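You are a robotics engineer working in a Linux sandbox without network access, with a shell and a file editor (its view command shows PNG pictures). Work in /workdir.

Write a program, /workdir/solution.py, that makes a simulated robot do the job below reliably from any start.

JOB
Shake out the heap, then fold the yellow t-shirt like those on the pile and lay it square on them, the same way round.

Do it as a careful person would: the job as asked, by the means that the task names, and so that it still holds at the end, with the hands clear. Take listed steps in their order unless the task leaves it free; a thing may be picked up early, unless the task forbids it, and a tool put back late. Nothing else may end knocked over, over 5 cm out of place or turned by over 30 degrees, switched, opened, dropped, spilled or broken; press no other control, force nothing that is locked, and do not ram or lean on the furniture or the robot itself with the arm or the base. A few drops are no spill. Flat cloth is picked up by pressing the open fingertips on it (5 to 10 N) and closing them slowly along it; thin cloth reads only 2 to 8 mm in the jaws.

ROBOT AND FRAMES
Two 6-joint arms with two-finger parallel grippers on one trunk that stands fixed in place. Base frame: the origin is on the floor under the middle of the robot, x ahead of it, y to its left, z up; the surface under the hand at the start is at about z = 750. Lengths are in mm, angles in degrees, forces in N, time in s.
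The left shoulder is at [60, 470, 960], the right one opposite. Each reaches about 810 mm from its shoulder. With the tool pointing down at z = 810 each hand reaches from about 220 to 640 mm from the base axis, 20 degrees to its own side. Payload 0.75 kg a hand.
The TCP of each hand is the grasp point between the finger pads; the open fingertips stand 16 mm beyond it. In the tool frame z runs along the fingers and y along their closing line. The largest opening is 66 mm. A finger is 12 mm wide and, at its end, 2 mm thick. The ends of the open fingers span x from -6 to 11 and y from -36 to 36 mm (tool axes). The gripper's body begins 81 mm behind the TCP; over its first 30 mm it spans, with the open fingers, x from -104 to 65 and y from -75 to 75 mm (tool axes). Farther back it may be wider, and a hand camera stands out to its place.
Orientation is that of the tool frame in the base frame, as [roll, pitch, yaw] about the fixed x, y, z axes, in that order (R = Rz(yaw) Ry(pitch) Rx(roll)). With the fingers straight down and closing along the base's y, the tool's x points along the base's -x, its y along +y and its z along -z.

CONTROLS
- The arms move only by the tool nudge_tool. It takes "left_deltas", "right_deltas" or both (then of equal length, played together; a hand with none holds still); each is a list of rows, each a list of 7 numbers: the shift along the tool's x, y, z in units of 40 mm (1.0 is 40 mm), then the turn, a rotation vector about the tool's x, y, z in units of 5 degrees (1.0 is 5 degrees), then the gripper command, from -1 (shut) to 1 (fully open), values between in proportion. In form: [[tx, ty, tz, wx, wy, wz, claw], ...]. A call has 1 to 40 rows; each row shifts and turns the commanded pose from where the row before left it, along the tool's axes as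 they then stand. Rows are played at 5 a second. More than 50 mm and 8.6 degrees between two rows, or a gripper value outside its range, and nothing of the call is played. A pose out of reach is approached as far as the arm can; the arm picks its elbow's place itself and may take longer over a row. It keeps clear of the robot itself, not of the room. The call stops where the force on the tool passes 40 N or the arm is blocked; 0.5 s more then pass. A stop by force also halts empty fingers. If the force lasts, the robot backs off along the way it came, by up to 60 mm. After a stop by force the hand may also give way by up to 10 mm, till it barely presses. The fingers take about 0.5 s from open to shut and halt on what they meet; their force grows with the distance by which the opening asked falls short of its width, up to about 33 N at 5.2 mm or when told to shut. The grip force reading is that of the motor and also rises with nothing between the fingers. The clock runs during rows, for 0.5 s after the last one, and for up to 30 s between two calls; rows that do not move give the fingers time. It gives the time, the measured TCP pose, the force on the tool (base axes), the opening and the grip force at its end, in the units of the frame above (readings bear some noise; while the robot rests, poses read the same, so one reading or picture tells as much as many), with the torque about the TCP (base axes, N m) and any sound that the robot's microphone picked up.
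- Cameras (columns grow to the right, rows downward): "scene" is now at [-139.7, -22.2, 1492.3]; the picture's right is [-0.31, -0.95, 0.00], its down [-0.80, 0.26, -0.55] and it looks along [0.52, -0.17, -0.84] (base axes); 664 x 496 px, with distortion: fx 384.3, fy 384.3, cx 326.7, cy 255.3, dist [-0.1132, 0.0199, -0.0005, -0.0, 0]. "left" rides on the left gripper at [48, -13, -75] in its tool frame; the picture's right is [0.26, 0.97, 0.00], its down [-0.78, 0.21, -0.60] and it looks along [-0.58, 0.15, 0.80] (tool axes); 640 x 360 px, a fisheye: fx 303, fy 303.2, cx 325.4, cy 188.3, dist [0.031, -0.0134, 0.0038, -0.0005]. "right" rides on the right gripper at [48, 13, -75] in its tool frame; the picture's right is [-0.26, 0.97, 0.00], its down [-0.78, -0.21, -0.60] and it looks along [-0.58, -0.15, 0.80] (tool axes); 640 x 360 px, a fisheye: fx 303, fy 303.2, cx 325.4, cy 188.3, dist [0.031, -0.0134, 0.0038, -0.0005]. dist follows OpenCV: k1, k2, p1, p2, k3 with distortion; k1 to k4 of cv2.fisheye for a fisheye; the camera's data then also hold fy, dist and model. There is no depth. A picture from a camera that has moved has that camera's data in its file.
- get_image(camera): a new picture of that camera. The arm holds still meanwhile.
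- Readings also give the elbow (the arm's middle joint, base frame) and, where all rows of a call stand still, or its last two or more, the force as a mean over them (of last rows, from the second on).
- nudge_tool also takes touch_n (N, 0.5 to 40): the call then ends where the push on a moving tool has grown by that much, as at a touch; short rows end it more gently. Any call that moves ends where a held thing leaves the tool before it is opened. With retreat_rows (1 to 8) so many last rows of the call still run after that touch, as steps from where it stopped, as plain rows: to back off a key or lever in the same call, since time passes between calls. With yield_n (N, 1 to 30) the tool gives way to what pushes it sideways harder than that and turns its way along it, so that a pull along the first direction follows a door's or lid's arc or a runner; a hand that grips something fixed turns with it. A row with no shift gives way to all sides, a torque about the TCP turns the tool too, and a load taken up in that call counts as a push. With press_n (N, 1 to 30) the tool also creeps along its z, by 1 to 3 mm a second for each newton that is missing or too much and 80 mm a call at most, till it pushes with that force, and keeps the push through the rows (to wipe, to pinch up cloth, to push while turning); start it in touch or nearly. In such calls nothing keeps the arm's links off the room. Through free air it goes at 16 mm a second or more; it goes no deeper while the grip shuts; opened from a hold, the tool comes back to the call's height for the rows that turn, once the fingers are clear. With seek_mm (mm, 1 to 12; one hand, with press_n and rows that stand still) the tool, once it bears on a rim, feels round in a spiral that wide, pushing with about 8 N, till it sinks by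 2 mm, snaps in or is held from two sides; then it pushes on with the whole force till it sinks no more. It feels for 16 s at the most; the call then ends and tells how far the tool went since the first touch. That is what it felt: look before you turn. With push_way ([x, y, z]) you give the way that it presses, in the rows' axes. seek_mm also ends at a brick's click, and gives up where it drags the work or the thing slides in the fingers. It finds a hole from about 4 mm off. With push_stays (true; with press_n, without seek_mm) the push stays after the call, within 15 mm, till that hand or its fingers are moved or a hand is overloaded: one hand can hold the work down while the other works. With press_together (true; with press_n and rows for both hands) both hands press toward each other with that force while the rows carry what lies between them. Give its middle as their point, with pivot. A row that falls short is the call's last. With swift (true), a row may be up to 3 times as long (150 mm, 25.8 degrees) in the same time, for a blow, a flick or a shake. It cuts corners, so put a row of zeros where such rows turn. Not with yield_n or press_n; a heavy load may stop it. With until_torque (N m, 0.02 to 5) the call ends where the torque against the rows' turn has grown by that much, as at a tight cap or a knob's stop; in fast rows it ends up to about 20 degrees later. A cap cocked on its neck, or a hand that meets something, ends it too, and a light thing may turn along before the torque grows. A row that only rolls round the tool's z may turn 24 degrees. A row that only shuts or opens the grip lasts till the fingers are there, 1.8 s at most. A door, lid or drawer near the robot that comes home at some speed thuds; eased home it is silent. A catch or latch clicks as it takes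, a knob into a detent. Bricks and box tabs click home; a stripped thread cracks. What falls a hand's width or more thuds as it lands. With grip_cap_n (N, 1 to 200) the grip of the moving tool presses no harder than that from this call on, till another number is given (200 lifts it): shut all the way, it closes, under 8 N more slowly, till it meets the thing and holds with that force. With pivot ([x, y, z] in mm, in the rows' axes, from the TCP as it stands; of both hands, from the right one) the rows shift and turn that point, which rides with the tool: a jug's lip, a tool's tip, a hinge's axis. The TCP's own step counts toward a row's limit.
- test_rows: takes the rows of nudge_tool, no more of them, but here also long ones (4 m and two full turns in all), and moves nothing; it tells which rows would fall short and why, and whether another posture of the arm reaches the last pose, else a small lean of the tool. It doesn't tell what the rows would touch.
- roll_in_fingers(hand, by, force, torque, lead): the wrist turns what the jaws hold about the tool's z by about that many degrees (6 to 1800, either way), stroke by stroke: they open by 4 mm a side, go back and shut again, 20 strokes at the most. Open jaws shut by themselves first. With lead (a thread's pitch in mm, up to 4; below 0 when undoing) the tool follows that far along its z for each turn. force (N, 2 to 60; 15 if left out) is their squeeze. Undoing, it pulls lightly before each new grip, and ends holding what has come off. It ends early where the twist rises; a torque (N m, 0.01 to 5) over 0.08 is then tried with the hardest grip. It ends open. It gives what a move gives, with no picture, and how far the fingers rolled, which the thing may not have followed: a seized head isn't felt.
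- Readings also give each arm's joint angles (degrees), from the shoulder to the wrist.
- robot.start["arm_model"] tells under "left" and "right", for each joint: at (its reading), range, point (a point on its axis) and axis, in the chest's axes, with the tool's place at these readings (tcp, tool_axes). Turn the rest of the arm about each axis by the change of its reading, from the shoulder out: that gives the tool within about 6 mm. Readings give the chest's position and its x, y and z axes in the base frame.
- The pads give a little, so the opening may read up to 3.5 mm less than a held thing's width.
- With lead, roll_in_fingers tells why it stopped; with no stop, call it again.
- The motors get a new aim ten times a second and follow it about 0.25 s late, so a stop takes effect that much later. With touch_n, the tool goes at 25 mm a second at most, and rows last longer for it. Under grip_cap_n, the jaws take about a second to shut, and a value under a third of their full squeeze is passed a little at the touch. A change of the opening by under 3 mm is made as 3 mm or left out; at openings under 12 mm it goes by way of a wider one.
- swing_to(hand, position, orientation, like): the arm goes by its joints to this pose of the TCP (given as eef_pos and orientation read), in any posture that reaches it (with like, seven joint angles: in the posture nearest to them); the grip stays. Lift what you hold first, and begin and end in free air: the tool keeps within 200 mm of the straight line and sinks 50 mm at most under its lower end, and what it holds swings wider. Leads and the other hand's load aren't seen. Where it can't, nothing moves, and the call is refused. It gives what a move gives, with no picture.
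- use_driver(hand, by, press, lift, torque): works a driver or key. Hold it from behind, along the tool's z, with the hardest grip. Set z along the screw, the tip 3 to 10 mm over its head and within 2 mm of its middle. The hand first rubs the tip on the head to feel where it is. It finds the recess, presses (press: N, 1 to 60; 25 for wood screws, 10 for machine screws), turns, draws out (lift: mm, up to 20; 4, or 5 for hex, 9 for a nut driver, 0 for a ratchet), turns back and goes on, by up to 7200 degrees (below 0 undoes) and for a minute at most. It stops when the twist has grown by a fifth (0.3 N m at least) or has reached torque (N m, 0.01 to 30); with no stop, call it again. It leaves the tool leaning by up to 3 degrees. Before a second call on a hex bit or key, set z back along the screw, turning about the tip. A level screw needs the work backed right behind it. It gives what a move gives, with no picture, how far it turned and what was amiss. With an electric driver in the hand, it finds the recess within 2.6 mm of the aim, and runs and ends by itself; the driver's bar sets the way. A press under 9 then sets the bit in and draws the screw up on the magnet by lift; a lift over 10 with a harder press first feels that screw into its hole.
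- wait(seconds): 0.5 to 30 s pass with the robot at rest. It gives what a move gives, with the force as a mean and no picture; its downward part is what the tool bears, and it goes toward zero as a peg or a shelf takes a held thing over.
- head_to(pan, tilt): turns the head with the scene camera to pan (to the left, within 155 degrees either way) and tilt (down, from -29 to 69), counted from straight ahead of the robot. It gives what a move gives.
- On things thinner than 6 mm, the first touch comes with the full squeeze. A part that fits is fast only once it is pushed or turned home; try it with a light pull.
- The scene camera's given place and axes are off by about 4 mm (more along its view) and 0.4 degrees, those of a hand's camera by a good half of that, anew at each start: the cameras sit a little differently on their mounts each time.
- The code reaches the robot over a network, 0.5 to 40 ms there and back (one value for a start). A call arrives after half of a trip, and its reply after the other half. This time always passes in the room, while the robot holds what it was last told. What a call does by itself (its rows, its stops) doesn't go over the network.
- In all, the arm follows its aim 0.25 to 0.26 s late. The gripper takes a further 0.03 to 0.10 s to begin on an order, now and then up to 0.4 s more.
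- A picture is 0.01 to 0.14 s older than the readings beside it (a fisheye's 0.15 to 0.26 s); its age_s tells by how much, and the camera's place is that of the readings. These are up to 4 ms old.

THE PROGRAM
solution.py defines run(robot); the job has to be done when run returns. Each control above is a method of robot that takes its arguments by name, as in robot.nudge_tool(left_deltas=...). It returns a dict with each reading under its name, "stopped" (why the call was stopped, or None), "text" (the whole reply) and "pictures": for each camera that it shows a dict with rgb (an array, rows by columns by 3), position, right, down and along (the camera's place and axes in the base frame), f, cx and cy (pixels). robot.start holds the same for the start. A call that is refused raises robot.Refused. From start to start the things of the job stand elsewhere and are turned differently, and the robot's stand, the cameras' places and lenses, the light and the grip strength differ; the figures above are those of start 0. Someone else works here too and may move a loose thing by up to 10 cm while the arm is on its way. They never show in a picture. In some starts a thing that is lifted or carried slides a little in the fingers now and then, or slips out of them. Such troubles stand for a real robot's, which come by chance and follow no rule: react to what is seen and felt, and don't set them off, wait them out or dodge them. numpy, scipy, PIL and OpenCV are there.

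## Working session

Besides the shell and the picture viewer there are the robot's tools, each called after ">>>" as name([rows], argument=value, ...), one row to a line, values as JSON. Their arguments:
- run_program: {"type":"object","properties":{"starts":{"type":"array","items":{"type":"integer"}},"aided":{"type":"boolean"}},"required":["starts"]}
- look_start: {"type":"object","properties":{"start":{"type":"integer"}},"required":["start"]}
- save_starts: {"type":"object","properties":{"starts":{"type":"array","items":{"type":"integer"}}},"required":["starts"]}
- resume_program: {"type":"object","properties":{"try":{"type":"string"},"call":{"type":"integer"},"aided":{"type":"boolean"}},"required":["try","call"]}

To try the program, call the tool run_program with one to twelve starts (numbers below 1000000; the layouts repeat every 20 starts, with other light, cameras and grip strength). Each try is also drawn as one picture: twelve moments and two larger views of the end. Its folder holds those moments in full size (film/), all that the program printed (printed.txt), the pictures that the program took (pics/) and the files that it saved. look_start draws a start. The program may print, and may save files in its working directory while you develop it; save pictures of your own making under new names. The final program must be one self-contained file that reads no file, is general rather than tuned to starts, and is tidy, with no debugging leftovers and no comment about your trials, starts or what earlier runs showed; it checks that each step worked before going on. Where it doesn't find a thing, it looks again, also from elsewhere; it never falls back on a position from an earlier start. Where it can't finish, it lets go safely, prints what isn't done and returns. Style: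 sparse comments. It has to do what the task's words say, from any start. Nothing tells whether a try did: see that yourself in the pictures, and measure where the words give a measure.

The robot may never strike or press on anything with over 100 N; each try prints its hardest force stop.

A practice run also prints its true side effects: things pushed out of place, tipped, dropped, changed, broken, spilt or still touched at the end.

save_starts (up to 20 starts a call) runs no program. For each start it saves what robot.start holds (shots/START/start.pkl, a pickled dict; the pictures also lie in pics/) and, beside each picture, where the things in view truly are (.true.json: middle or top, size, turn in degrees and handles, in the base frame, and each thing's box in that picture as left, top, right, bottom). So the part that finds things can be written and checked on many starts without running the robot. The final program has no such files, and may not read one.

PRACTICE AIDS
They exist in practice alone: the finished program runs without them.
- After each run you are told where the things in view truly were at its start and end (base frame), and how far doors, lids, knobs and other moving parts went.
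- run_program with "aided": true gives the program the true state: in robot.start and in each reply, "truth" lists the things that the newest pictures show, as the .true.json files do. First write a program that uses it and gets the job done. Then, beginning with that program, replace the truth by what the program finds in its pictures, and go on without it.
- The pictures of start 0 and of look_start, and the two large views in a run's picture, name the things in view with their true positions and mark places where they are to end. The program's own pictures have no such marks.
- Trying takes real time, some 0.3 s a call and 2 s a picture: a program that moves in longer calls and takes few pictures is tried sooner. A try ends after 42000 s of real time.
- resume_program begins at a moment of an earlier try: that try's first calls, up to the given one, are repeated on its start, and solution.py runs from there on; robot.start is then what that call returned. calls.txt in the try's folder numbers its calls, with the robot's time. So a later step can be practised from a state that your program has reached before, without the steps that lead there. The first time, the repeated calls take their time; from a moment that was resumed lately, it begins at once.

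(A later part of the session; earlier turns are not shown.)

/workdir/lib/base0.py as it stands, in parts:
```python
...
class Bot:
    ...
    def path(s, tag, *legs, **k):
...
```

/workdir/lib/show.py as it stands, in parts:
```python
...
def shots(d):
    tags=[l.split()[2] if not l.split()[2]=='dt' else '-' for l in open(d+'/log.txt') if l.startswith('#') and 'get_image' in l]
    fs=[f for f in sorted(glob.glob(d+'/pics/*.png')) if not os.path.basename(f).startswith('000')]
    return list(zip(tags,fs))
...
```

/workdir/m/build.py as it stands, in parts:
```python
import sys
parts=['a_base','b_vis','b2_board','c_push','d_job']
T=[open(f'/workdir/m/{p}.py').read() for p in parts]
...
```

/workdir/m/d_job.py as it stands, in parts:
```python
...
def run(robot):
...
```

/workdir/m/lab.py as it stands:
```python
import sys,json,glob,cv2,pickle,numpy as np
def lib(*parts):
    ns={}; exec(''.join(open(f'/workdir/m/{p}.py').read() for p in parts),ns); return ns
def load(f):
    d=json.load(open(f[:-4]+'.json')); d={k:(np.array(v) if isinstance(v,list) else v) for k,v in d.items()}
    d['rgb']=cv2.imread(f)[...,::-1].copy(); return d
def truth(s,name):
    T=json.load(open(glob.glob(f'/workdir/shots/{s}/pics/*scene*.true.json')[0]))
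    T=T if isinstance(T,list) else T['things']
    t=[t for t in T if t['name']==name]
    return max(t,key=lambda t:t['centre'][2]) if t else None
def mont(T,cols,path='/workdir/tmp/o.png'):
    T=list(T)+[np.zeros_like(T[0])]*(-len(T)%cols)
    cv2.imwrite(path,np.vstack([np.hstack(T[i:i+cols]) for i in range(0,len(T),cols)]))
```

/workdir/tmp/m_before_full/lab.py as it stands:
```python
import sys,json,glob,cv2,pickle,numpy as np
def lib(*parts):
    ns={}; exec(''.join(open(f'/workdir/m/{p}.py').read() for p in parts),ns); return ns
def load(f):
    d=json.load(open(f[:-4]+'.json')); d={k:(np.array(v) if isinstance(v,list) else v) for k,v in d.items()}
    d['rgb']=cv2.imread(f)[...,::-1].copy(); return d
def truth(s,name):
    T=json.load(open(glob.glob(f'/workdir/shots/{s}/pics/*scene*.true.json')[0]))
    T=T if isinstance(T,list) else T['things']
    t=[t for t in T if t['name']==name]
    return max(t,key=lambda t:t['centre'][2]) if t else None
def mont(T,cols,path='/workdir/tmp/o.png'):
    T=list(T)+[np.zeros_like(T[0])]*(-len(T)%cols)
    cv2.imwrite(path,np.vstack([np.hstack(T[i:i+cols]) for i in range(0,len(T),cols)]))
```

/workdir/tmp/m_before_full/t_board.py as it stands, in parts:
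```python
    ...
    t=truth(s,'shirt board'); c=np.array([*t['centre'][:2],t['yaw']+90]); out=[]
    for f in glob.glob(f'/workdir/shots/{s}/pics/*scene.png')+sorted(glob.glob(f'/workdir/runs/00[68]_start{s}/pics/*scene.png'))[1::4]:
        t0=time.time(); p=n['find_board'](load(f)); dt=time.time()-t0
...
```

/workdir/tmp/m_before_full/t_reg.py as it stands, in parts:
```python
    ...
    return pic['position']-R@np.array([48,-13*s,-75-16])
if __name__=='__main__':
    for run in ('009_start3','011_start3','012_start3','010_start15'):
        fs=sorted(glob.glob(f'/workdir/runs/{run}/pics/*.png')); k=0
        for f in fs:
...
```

>>> run_program(starts=[0,1,2,3,5,7,8,9,12,15,18,19], aided=true)

```text
start 0: the program ran to its end; ended at 174 s after 146 calls; force stops 0; side effects: none; picture: runs/025_start0/film.png
truly, at the start (base frame, mm): t-shirt middle [338.0, -33.0, 780.0], its own corners (two of the hem, then the upper outer ends) [[312.0, -38.0, 762.0], [333.0, -50.0, 751.0], [383.0, -129.0, 751.0], [327.0, 71.0, 766.0]], the middle of its top edge [391.0, -21.0, 752.0], 22% lying open; folded t-shirt middle [400.0, -419.0, 793.0], turned -99.0 degrees; folded t-shirt middle [401.0, -425.0, 772.0], turned -100.0 degrees; shirt board middle [400.0, -417.0, 756.0], turned -99.0 degrees
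truly, at the end (base frame, mm): t-shirt middle [403.0, -416.0, 820.0], its own corners (two of the hem, then the upper outer ends) [[464.0, -332.0, 786.0], [424.0, -513.0, 817.0], [454.0, -473.0, 805.0], [410.0, -384.0, 827.0]], the middle of its top edge [531.0, -411.0, 789.0], 27% lying open; folded t-shirt middle [405.0, -428.0, 793.0], turned -100.0 degrees; folded t-shirt middle [406.0, -433.0, 772.0], turned -101.0 degrees; shirt board middle [404.0, -426.0, 756.0], turned -100.0 degrees

start 1: the program ran to its end; ended at 164 s after 135 calls; force stops 1, the hardest at 40 N; side effects: none; picture: runs/025_start1/film.png
truly, at the start (base frame, mm): t-shirt middle [488.0, -6.0, 780.0], its own corners (two of the hem, then the upper outer ends) [[462.0, -9.0, 762.0], [482.0, -23.0, 751.0], [527.0, -105.0, 751.0], [484.0, 98.0, 766.0]], the middle of its top edge [542.0, 2.0, 752.0], 22% lying open; folded t-shirt middle [458.0, -376.0, 793.0], turned -65.0 degrees; folded t-shirt middle [459.0, -378.0, 772.0], turned -66.0 degrees; shirt board middle [457.0, -375.0, 756.0], turned -65.0 degrees
truly, at the end (base frame, mm): t-shirt middle [445.0, -378.0, 822.0], its own corners (two of the hem, then the upper outer ends) [[463.0, -283.0, 816.0], [515.0, -391.0, 805.0], [518.0, -403.0, 818.0], [435.0, -347.0, 828.0]], the middle of its top edge [564.0, -316.0, 805.0], 25% lying open; folded t-shirt middle [467.0, -369.0, 793.0], turned -58.0 degrees; folded t-shirt middle [467.0, -371.0, 772.0], turned -59.0 degrees; shirt board middle [466.0, -368.0, 756.0], turned -58.0 degrees

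start 2: the program ran to its end; ended at 154 s after 128 calls; force stops 0; side effects: pile board was pushed out of place; picture: runs/025_start2/film.png
truly, at the start (base frame, mm): t-shirt middle [489.0, 43.0, 780.0], its own corners (two of the hem, then the upper outer ends) [[464.0, 37.0, 762.0], [485.0, 25.0, 751.0], [540.0, -51.0, 751.0], [473.0, 146.0, 766.0]], the middle of its top edge [543.0, 57.0, 752.0], 22% lying open; folded t-shirt middle [426.0, -332.0, 793.0], turned -120.0 degrees; folded t-shirt middle [426.0, -328.0, 772.0], turned -122.0 degrees; shirt board middle [427.0, -331.0, 756.0], turned -121.0 degrees
truly, at the end (base frame, mm): t-shirt middle [428.0, 3.0, 766.0], its own corners (two of the hem, then the upper outer ends) [[334.0, 37.0, 765.0], [363.0, -48.0, 760.0], [420.0, -54.0, 759.0], [416.0, 41.0, 759.0]], the middle of its top edge [315.0, 10.0, 752.0], 26% lying open; folded t-shirt middle [416.0, -443.0, 793.0], turned -92.0 degrees; folded t-shirt middle [417.0, -444.0, 772.0], turned -93.0 degrees; shirt board middle [415.0, -442.0, 756.0], turned -92.0 degrees

start 3: the program ran to its end; ended at 164 s after 142 calls; force stops 0; side effects: none; picture: runs/025_start3/film.png
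truly, at the start (base frame, mm): t-shirt middle [410.0, -9.0, 780.0], its own corners (two of the hem, then the upper outer ends) [[392.0, -28.0, 762.0], [416.0, -27.0, 751.0], [502.0, -63.0, 751.0], [343.0, 70.0, 766.0]], the middle of its top edge [448.0, 31.0, 752.0], 21% lying open; folded t-shirt middle [420.0, -435.0, 793.0], turned -60.0 degrees; folded t-shirt middle [420.0, -437.0, 772.0], turned -62.0 degrees; shirt board middle [419.0, -434.0, 756.0], turned -61.0 degrees
truly, at the end (base frame, mm): t-shirt middle [407.0, -434.0, 821.0], its own corners (two of the hem, then the upper outer ends) [[403.0, -353.0, 807.0], [487.0, -481.0, 811.0], [449.0, -473.0, 820.0], [378.0, -373.0, 823.0]], the middle of its top edge [518.0, -366.0, 799.0], 27% lying open; folded t-shirt middle [420.0, -438.0, 793.0], turned -63.0 degrees; folded t-shirt middle [421.0, -440.0, 772.0], turned -65.0 degrees; shirt board middle [419.0, -437.0, 756.0], turned -64.0 degrees

start 5: the program ran to its end; ended at 245 s after 207 calls; force stops 0; side effects: none; picture: runs/025_start5/film.png
truly, at the start (base frame, mm): t-shirt middle [483.0, 81.0, 780.0], its own corners (two of the hem, then the upper outer ends) [[458.0, 71.0, 762.0], [481.0, 63.0, 751.0], [546.0, -4.0, 751.0], [451.0, 180.0, 766.0]], the middle of its top edge [533.0, 103.0, 752.0], 22% lying open; folded t-shirt middle [436.0, -307.0, 793.0], turned -93.0 degrees; folded t-shirt middle [437.0, -309.0, 772.0], turned -94.0 degrees; shirt board middle [435.0, -306.0, 756.0], turned -93.0 degrees
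truly, at the end (base frame, mm): t-shirt middle [398.0, -305.0, 820.0], its own corners (two of the hem, then the upper outer ends) [[475.0, -241.0, 813.0], [450.0, -384.0, 814.0], [418.0, -343.0, 819.0], [426.0, -268.0, 828.0]], the middle of its top edge [533.0, -318.0, 805.0], 27% lying open; folded t-shirt middle [421.0, -316.0, 793.0], turned -95.0 degrees; folded t-shirt middle [422.0, -319.0, 772.0], turned -96.0 degrees; shirt board middle [420.0, -314.0, 756.0], turned -95.0 degrees

start 7: the program ran to its end; ended at 60 s after 53 calls; force stops 0; side effects: none; picture: runs/025_start7/film.png
truly, at the start (base frame, mm): t-shirt middle [362.0, -95.0, 780.0], its own corners (two of the hem, then the upper outer ends) [[336.0, -97.0, 762.0], [355.0, -112.0, 751.0], [397.0, -195.0, 751.0], [362.0, 9.0, 766.0]], the middle of its top edge [417.0, -89.0, 752.0], 22% lying open; folded t-shirt middle [371.0, -383.0, 793.0], turned -73.0 degrees; folded t-shirt middle [373.0, -379.0, 772.0], turned -74.0 degrees; shirt board middle [371.0, -382.0, 756.0], turned -74.0 degrees
truly, at the end (base frame, mm): t-shirt middle [492.0, 330.0, 783.0], its own corners (two of the hem, then the upper outer ends) [[547.0, 351.0, 759.0], [486.0, 395.0, 752.0], [479.0, 293.0, 751.0], [474.0, 366.0, 826.0]], the middle of its top edge [517.0, 318.0, 785.0], 18% lying open; folded t-shirt middle [371.0, -383.0, 793.0], turned -73.0 degrees; folded t-shirt middle [373.0, -379.0, 772.0], turned -74.0 degrees; shirt board middle [371.0, -382.0, 756.0], turned -74.0 degrees

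start 8: the program ran to its end; ended at 57 s after 54 calls; force stops 0; side effects: none; picture: runs/025_start8/film.png
truly, at the start (base frame, mm): t-shirt middle [401.0, -93.0, 780.0], its own corners (two of the hem, then the upper outer ends) [[374.0, -93.0, 762.0], [392.0, -110.0, 751.0], [423.0, -196.0, 751.0], [413.0, 10.0, 766.0]], the middle of its top edge [455.0, -95.0, 752.0], 22% lying open; folded t-shirt middle [468.0, -339.0, 793.0], turned -93.0 degrees; folded t-shirt middle [469.0, -340.0, 772.0], turned -94.0 degrees; shirt board middle [467.0, -337.0, 756.0], turned -93.0 degrees
truly, at the end (base frame, mm): t-shirt middle [401.0, -93.0, 780.0], its own corners (two of the hem, then the upper outer ends) [[374.0, -93.0, 762.0], [392.0, -110.0, 751.0], [423.0, -196.0, 751.0], [413.0, 10.0, 766.0]], the middle of its top edge [455.0, -95.0, 752.0], 22% lying open; folded t-shirt middle [468.0, -339.0, 793.0], turned -93.0 degrees; folded t-shirt middle [469.0, -340.0, 772.0], turned -94.0 degrees; shirt board middle [467.0, -337.0, 756.0], turned -93.0 degrees

start 9: the program ran to its end; ended at 165 s after 141 calls; force stops 0; side effects: none; picture: runs/025_start9/film.png
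truly, at the start (base frame, mm): t-shirt middle [445.0, -23.0, 780.0], its own corners (two of the hem, then the upper outer ends) [[419.0, -27.0, 762.0], [439.0, -40.0, 751.0], [488.0, -120.0, 751.0], [436.0, 81.0, 766.0]], the middle of its top edge [499.0, -13.0, 752.0], 22% lying open; folded t-shirt middle [382.0, -354.0, 793.0], turned -94.0 degrees; folded t-shirt middle [384.0, -356.0, 772.0], turned -95.0 degrees; shirt board middle [382.0, -352.0, 756.0], turned -94.0 degrees
truly, at the end (base frame, mm): t-shirt middle [377.0, -346.0, 822.0], its own corners (two of the hem, then the upper outer ends) [[440.0, -304.0, 805.0], [391.0, -438.0, 816.0], [407.0, -408.0, 822.0], [415.0, -330.0, 830.0]], the middle of its top edge [501.0, -379.0, 798.0], 24% lying open; folded t-shirt middle [385.0, -349.0, 793.0], turned -96.0 degrees; folded t-shirt middle [387.0, -353.0, 772.0], turned -97.0 degrees; shirt board middle [385.0, -348.0, 756.0], turned -97.0 degrees

start 12: the program ran to its end; ended at 175 s after 160 calls; force stops 0; side effects: pile board was pushed out of place; picture: runs/025_start12/film.png
truly, at the start (base frame, mm): t-shirt middle [497.0, 61.0, 780.0], its own corners (two of the hem, then the upper outer ends) [[472.0, 55.0, 762.0], [493.0, 43.0, 751.0], [548.0, -33.0, 751.0], [481.0, 164.0, 766.0]], the middle of its top edge [551.0, 75.0, 752.0], 22% lying open; folded t-shirt middle [419.0, -235.0, 793.0], turned -62.0 degrees; folded t-shirt middle [419.0, -237.0, 772.0], turned -63.0 degrees; shirt board middle [418.0, -234.0, 756.0], turned -63.0 degrees
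truly, at the end (base frame, mm): t-shirt middle [431.0, 87.0, 755.0], its own corners (two of the hem, then the upper outer ends) [[666.0, 233.0, 752.0], [615.0, -71.0, 752.0], [354.0, -141.0, 763.0], [335.0, 310.0, 762.0]], the middle of its top edge [246.0, 80.0, 752.0], 89% lying open; folded t-shirt middle [476.0, -366.0, 793.0], turned -66.0 degrees; folded t-shirt middle [477.0, -367.0, 772.0], turned -68.0 degrees; shirt board middle [475.0, -366.0, 756.0], turned -67.0 degrees

start 15: the program ran to its end; ended at 230 s after 194 calls; force stops 0; side effects: none; picture: runs/025_start15/film.png
truly, at the start (base frame, mm): t-shirt middle [384.0, 27.0, 780.0], its own corners (two of the hem, then the upper outer ends) [[360.0, 16.0, 762.0], [383.0, 8.0, 751.0], [450.0, -56.0, 751.0], [349.0, 125.0, 766.0]], the middle of its top edge [433.0, 50.0, 752.0], 22% lying open; folded t-shirt middle [485.0, -301.0, 793.0], turned -60.0 degrees; folded t-shirt middle [485.0, -304.0, 772.0], turned -61.0 degrees; shirt board middle [484.0, -300.0, 756.0], turned -60.0 degrees
truly, at the end (base frame, mm): t-shirt middle [446.0, -322.0, 822.0], its own corners (two of the hem, then the upper outer ends) [[463.0, -226.0, 813.0], [509.0, -382.0, 805.0], [507.0, -384.0, 815.0], [432.0, -276.0, 818.0]], the middle of its top edge [569.0, -287.0, 805.0], 26% lying open; folded t-shirt middle [478.0, -306.0, 793.0], turned -60.0 degrees; folded t-shirt middle [478.0, -309.0, 772.0], turned -61.0 degrees; shirt board middle [477.0, -305.0, 756.0], turned -61.0 degrees

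start 18: the program ran to its end; ended at 57 s after 47 calls; force stops 0; side effects: none; picture: runs/025_start18/film.png
truly, at the start (base frame, mm): t-shirt middle [423.0, 74.0, 780.0], its own corners (two of the hem, then the upper outer ends) [[398.0, 69.0, 762.0], [419.0, 57.0, 751.0], [472.0, -20.0, 751.0], [410.0, 177.0, 766.0]], the middle of its top edge [477.0, 87.0, 752.0], 22% lying open; folded t-shirt middle [503.0, -331.0, 793.0], turned -106.0 degrees; folded t-shirt middle [503.0, -332.0, 772.0], turned -107.0 degrees; shirt board middle [503.0, -329.0, 756.0], turned -107.0 degrees
truly, at the end (base frame, mm): t-shirt middle [424.0, 74.0, 780.0], its own corners (two of the hem, then the upper outer ends) [[398.0, 69.0, 762.0], [419.0, 57.0, 751.0], [472.0, -20.0, 751.0], [410.0, 177.0, 766.0]], the middle of its top edge [477.0, 87.0, 752.0], 22% lying open; folded t-shirt middle [503.0, -331.0, 793.0], turned -106.0 degrees; folded t-shirt middle [503.0, -332.0, 772.0], turned -107.0 degrees; shirt board middle [503.0, -329.0, 756.0], turned -107.0 degrees

start 19: the program ran to its end; ended at 216 s after 189 calls; force stops 0; side effects: none; picture: runs/025_start19/film.png
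truly, at the start (base frame, mm): t-shirt middle [450.0, -186.0, 780.0], its own corners (two of the hem, then the upper outer ends) [[423.0, -186.0, 762.0], [441.0, -203.0, 751.0], [472.0, -290.0, 751.0], [462.0, -83.0, 766.0]], the middle of its top edge [504.0, -188.0, 752.0], 22% lying open; folded t-shirt middle [401.0, -467.0, 793.0], turned -90.0 degrees; folded t-shirt middle [403.0, -467.0, 772.0], turned -91.0 degrees; shirt board middle [401.0, -466.0, 756.0], turned -91.0 degrees
truly, at the end (base frame, mm): t-shirt middle [366.0, -451.0, 827.0], its own corners (two of the hem, then the upper outer ends) [[414.0, -394.0, 809.0], [406.0, -489.0, 805.0], [440.0, -506.0, 804.0], [352.0, -373.0, 822.0]], the middle of its top edge [499.0, -415.0, 810.0], 24% lying open; folded t-shirt middle [380.0, -465.0, 793.0], turned -94.0 degrees; folded t-shirt middle [381.0, -467.0, 772.0], turned -95.0 degrees; shirt board middle [380.0, -463.0, 756.0], turned -94.0 degrees
```

```bash
cd /workdir; cat > m/res.py <<'E'
"""python3 m/res.py RUN : top views of the end state on the pile"""
import sys,re; sys.path.insert(0,'/workdir/m')
from lab import *
n=lib('a_base','b_vis','b2_board'); T=[]
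def top(pic,z,c,a,half=(150,130),k=1.2,box=(114.5,94.5)):
    e,nn=n['axes'](a); U,V=np.meshgrid(np.arange(half[0],-half[0],-1/k),np.arange(half[1],-half[1],-1/k),indexing='ij')
    im=n['sample'](pic,np.array(c)+U[...,None]*e+V[...,None]*nn,z)[...,::-1].astype(np.uint8).copy()
    for d,col in ((0,(0,0,255)),(25,(255,0,0))):
        cv2.rectangle(im,(int(k*(half[1]-box[1]-d)),int(k*(half[0]-box[0]-d))),(int(k*(half[1]+box[1]+d)),int(k*(half[0]+box[0]+d))),col,1)
    return im
for d in sorted(sum([glob.glob(f'/workdir/runs/{r}_start*') for r in sys.argv[1:]],[]),key=lambda d:(d.split('/')[-1][:3],int(d.split('start')[-1]))):
    L=open(d+'/log.txt').read()
    if 'inspect' not in L: continue
    S=sorted(glob.glob(d+'/pics/*scene.png')); R=sorted(glob.glob(d+'/pics/*right.png'))
    b=np.array(re.findall(r'^board \[(.*?)\]',L,re.M)[-1].split(),float)
    im=top(load(S[-1]),815,b[:2],b[2]); cv2.putText(im,d.split('/')[-1],(5,15),0,.5,(255,0,0),2)
    raw=[cv2.resize(cv2.imread(f)[:300,100:560],(276,180)) for f in R[-2:]]
    T.append(np.hstack([im,np.vstack(raw)]))
mont(T,3)
E
python3 m/res.py 025; for s in 0 1 2 3 5 7 8 9 12 15 18 19; do echo "== $s"; grep -E '^(hem|Trying|Not done|strip|packet|top|SHORT)' runs/025_start$s/log.txt | cut -c1-130; done
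```

```text
== 0
hem 0 0 area 26.5 room True
hem 91.6 -3 area 90.2 room True
hem 96.6 3 area 133.5 room True
strip [659.3  26.7] 4.5 [82, 85, 81, 80, 76, 73, 70, 71, 73, 72]
top -367.5 length 229.0
top -367.5 length 217.5
packet [404.6   6. ] 8.1 top -123.1 end 109.1 [94, 93, 96, 95, 93, 94, 89, 89]
== 1
hem 0 0 area 27.2 room True
hem 96.4 -18 area 91.9 room True
hem 97.2 3 area 134.9 room True
strip [660.2  21.9] 3.5 [80, 81, 79, 79, 75, 73, 70, 71, 70, 71]
top -362.9 length 233.4
top -362.9 length 217.0
packet [405.3   8. ] 5.6 top -117.7 end 111.7 [82, 80, 90, 90, 89, 90, 87, 86]
== 2
hem 0 0 area 27.4 room True
hem 97.9 -18 area 91.2 room True
hem 98.2 3 area 132.5 room True
strip [660.4  34.7] 8.4 [79, 76, 77, 76, 74, 77, 72, 72, 74, 72]
top -347.8 length 226.8
top -347.8 length 218.9
Not done: the fingers found nothing to press on
== 3
hem 0 0 area 25.3 room True
hem 94.9 -3 area 94.5 room True
hem 97.7 0 area 138.5 room True
strip [667.3  29.6] 4.7 [74, 70, 75, 75, 74, 77, 75, 75, 83, 76]
top -361.1 length 238.3
top -361.1 length 219.3
packet [414.7  14.1] 7.6 top -121.8 end 113.9 [82, 74, 81, 84, 86, 86, 87, 86]
== 5
hem 0 0 area 25.6 room True
hem 98.0 -18 area 93.8 room True
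hem 97.9 3 area 132.8 room True
strip [653.    7.6] 1.8 [87, 81, 82, 82, 77, 79, 74, 72, 75, 73]
top -370.6 length 223.0
packet [398.8  -4.9] 2.0 top -118.3 end 110.2 [83, 86, 94, 94, 92, 92, 89, 90]
== 7
hem 0 0 area 26.3 room True
Trying again: stopped in row 1 (right hand): the held thing left the tool; the commanded pose is now the measured one
hem 0 0 area 28.2 room True
Trying again: a place is out of reach
hem 0 0 area 28.2 room True
Trying again: a place is out of reach
hem 0 0 area 28.2 room True
Trying again: a place is out of reach
hem 0 0 area 28.2 room True
Trying again: a place is out of reach
hem 0 0 area 28.2 room True
Trying again: a place is out of reach
hem 0 0 area 28.2 room True
Trying again: a place is out of reach
Not done: the shirt would not lie flat
== 8
hem 0 0 area 27.0 room True
Trying again: the shirt is not where it was seen
hem 0 0 area 27.1 room True
Trying again: the shirt is not where it was seen
hem 0 0 area 27.0 room True
Trying again: the shirt is not where it was seen
hem 0 0 area 27.0 room True
Trying again: the shirt is not where it was seen
hem 0 0 area 27.1 room True
Trying again: the shirt is not where it was seen
hem 0 0 area 27.1 room True
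Trying again: the shirt is not where it was seen
hem 0 0 area 27.0 room True
Trying again: the shirt is not where it was seen
Not done: the shirt would not lie flat
== 9
hem 0 0 area 26.6 room True
hem 98.8 -15 area 89.5 room True
hem 96.3 3 area 136.8 room True
strip [655.9  20. ] 2.1 [73, 75, 77, 77, 74, 74, 69, 71, 74, 69]
top -359.6 length 228.0
top -359.6 length 216.6
packet [407.   -3.9] 0.0 top -118.2 end 111.0 [76, 69, 86, 81, 86, 84, 84, 84]
== 12
hem 0 0 area 27.4 room True
hem 98.2 -30 area 88.1 room True
Trying again: stopped in row 6 (right hand): the held thing left the tool; the commanded pose is now the measured one
hem 56.8 15 area 49.5 room True
hem 98.7 6 area 109.0 room True
Trying again: the fingers caught no cloth
hem 96.8 3 area 117.8 room True
Trying again: the fingers caught no cloth
hem 94.6 -3 area 123.9 room True
Trying again: the fingers caught no cloth
hem 96.5 -6 area 128.5 room True
Trying again: the fingers caught no cloth
Not done: the shirt would not lie flat
== 15
hem 0 0 area 25.4 room True
hem 96.1 -6 area 94.0 room True
hem 97.3 0 area 141.5 room True
strip [658.   -6.6] -2.9 [82, 81, 83, 84, 80, 79, 73, 81, 81, 74]
top -366.4 length 235.0
top -366.4 length 214.8
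packet [396.4  11.5] -0.8 top -120.8 end 113.5 [83, 80, 92, 90, 92, 93, 88, 90]
== 18
hem 0 0 area 27.9 room True
Trying again: the shirt is not where it was seen
hem 0 0 area 28.0 room True
Trying again: the shirt is not where it was seen
hem 0 0 area 27.9 room True
Trying again: the shirt is not where it was seen
hem 0 0 area 27.9 room True
Trying again: the shirt is not where it was seen
hem 0 0 area 27.9 room True
Trying again: the shirt is not where it was seen
hem 0 0 area 27.5 room True
Trying again: the shirt is not where it was seen
hem 0 0 area 27.9 room True
Trying again: the shirt is not where it was seen
Not done: the shirt would not lie flat
== 19
hem 0 0 area 27.5 room True
SHORT left 6 [ 502.9 -120.2  742. ]
SHORT left 3 [ 501.7 -118.6  743.3]
SHORT left 3 [ 498.2 -114.   731.9]
SHORT left 6 [ 495.  -109.7  722.4]
SHORT left 3 [ 490.  -103.   712.9]
SHORT left 3 [487.2 -99.2 706.3]
SHORT left 3 [485.4 -96.8 703.7]
SHORT left 3 [483.6 -94.4 701.2]
SHORT left 12 [ 503.5 -128.2  742. ]
SHORT left 9 [ 502.4 -126.8  745.2]
SHORT left 6 [ 494.9 -116.7  730.9]
SHORT left 3 [ 490.  -110.1  722.1]
SHORT left 3 [ 488.3 -107.7  718.9]
hem 81.5 -6 area 69.3 room True
hem 97.8 3 area 139.9 room True
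strip [670.   17.4] 5.4 [80, 82, 82, 81, 79, 80, 87, 77, 74, 77]
top -365.9 length 235.6
top -365.9 length 219.7
packet [414.6 -12.7] 12.7 top -126.8 end 112.7 [92, 78, 92, 92, 105, 97, 94, 95]
```

View /workdir/tmp/o.png

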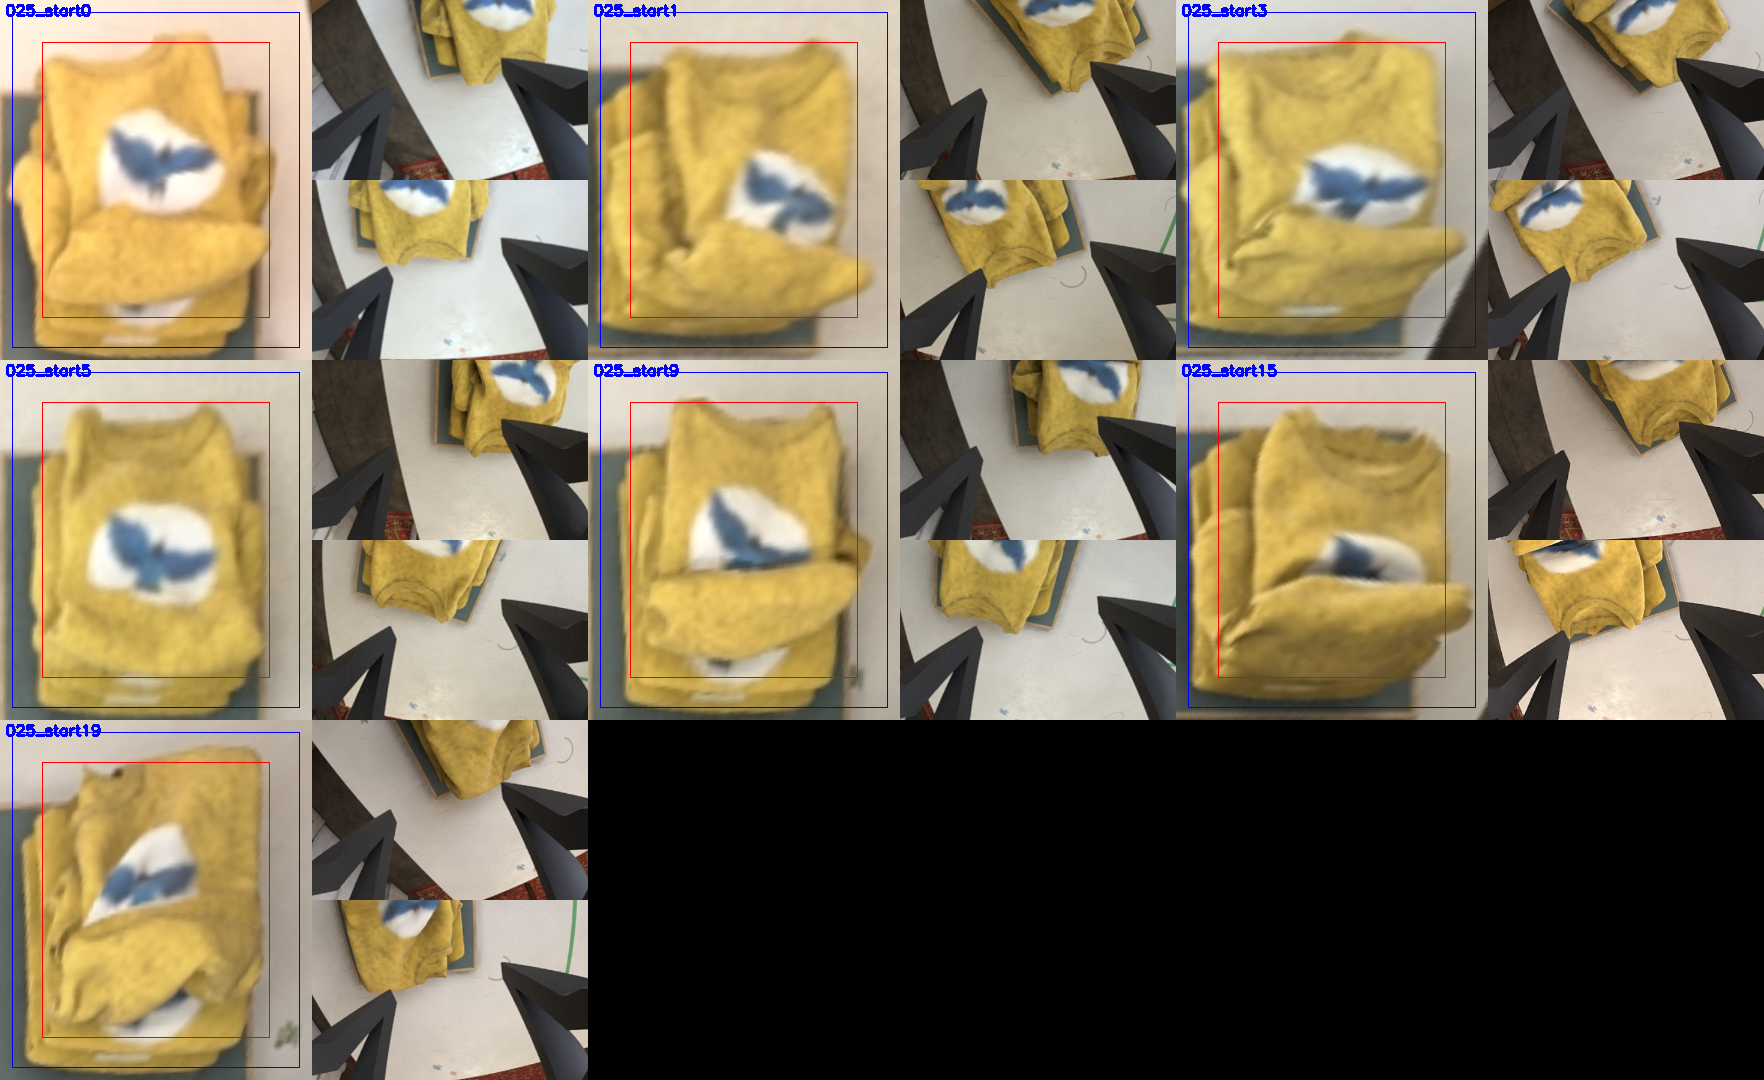

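```bash
cd /workdir; cat > m/pic.py <<'E'
"""python3 m/pic.py cols size RUN_START:tagregex[:k][@x0,x1,y0,y1] ... ; tag as in log, k-th match (default all)"""
import sys,re; sys.path.insert(0,'/workdir/m')
from lab import *
def pics(run,tag):
    d='/workdir/runs/%s_start%s'%tuple(run.split('_'))
    G=[l.split()[2] for l in open(d+'/log.txt') if re.match(r'#\d+ get_image',l)]
    F=sorted(glob.glob(d+'/pics/*.png')); F=F[len(F)-len(G):]
    return [f for f,g in zip(F,G) if re.search(tag,g)]
if __name__=='__main__':
    cols,size=int(sys.argv[1]),int(sys.argv[2]); T=[]
    for it in sys.argv[3:]:
        it,*c=it.split('@'); runs,tag,*k=it.split(':'); r,ss=runs.split('_')
        for s in ss.split(','):
            F=pics(r+'_'+s,tag)
            if k: F=[F[int(i)] if -len(F)<=int(i)<len(F) else None for i in k[0].split(',')]
            for f in F:
                im=cv2.imread(f) if f else np.zeros((496,664,3),np.uint8)
                if c and (not f or 'scene' in f): x0,x1,y0,y1=map(int,c[0].split(',')); im=im[y0:y1,x0:x1]
                q=size/max(im.shape[:2]); im=cv2.resize(im,None,fx=q,fy=q,interpolation=cv2.INTER_CUBIC if q>1 else cv2.INTER_AREA)
                cv2.putText(im,f'{s} {f.split("/")[-1][:5] if f else ""}',(4,14),0,.5,(255,0,0),2); T.append(im)
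    H=max(t.shape[0] for t in T); mont([cv2.copyMakeBorder(t,0,H-t.shape[0],0,size-t.shape[1],0) for t in T],cols)
E
python3 m/pic.py 5 380 '025_5,9:look<fold_half.*s$:0@250,420,170,360' '025_5,9:survey<slide_board<do:0@250,420,200,360' 025_5:inspect:0 '025_5,9,3:^turn_onto.*:0,1,2,3@330,560,150,360' '025_5:survey<slide_board<push:0@350,520,200,360' '025_9,3:survey<slide_board<push:0@350,520,200,360'; grep -A60 '^packet' runs/025_start9/log.txt | cut -c1-150 | tail -34
```

```text
    l [505, 47, 765] lag [5, -5, 11] F [5, -4, 5] w 15.2 q [40, 43, -82]
    r [496, -60, 756] lag [5, 8, 14] F [5, 4, 10] w 15.4 q [19, 48, -63]
#110 nudge_tool press<pinch<take dt 24 10:56 clock 131.7 stop None
    l [505, 47, 765] lag [6, -6, 16] F [3, -1, 8] w 15.2 q [41, 43, -83]
#111 nudge_tool press<pinch<take dt 20 10:56 clock 132.4 stop None
    l [505, 46, 764] lag [7, -6, 18] F [3, -2, 10] w 15.4 q [41, 43, -83]
#112 nudge_tool pinch<take<turn_onto_pile dt 33 10:57 clock 133.3 stop None
    l [507, 47, 764] lag [9, -6, 21] F [-4, 3, 10] w 8.4 q [41, 42, -83]
    r [496, -60, 756] lag [5, 8, 17] F [-7, -5, 9] w 8.8 q [18, 48, -63]
#113 nudge_tool pinch<take<turn_onto_pile dt 28 10:57 clock 134.1 stop None
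    l [507, 47, 764] lag [9, -6, 19] F [0, 0, 10] w 8.4 q [41, 42, -83]
    r [496, -60, 756] lag [5, 8, 15] F [-2, -1, 8] w 8.8 q [18, 48, -63]
#114 nudge_tool turn_onto_pile<do dt 70 10:58 clock 136.8 stop None
    l [376, 51, 1041] lag [-4, -2, -11] F [1, -1, -4] w 7.7 q [22, 70, -49]
    r [370, -67, 1039] lag [-3, 0, -12] F [2, 2, -6] w 8.6 q [15, 78, -45]
#115 nudge_tool turn_onto_pile<do dt 65 10:59 clock 139.5 stop None
    l [501, -177, 1030] lag [1, 1, 7] F [0, 0, 3] w 7.5 q [25, 23, -47]
    r [518, -291, 1018] lag [-3, 5, -5] F [15, 5, 4] w 8.6 q [23, 95, -90]
#116 get_image turn_onto_pile<do.s dt 2 10:59 clock None stop None
    T [[475, -192, 864], [511, -304, 882], [518, -296, 910], [513, -209, 925]] [538.0, -232.0, 830.0] 0.1 1051.0
#117 nudge_tool turn_onto_pile<do dt 61 11:00 clock 141.9 stop None
    l [337, -217, 829] lag [9, 2, 7] F [-5, 11, 5] w 7.3 q [37, 42, -34]
    r [352, -333, 825] lag [3, 4, 3] F [1, 2, 4] w 8.6 q [23, 68, -102]
#118 get_image turn_onto_pile<do.s dt 2 11:00 clock None stop None
    T [[414, -208, 805], [416, -350, 817], [422, -316, 822], [401, -241, 830]] [498.0, -257.0, 797.0] 0.2 854.0
#119 get_image turn_onto_pile<do.l dt 3 11:00 clock None stop None
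#120 get_image turn_onto_pile<do.r dt 3 11:00 clock None stop None
#121 nudge_tool turn_onto_pile<do dt 56 11:01 clock 143.9 stop None
    l [305, -204, 900] lag [-1, -2, -16] F [7, -17, -3] w 25.7 q [34, 43, -30]
    r [332, -349, 916] lag [-6, 3, -6] F [0, 0, -5] w 25.5 q [21, 83, -98]
#122 swing_to park<turn_onto_pile<do dt 14 11:02 clock 146.1 stop None
    l [291, 498, 1026] lag [-14, 700, 111] F [6, 1, 2] w 25.7 q [0, 88, -18]
#123 swing_to park<turn_onto_pile<do dt 3 11:02 clock 147.9 stop None
    r [291, -498, 1027] lag [-47, -147, 104] F [7, 0, 2] w 25.5 q [0, 88, -18]
```

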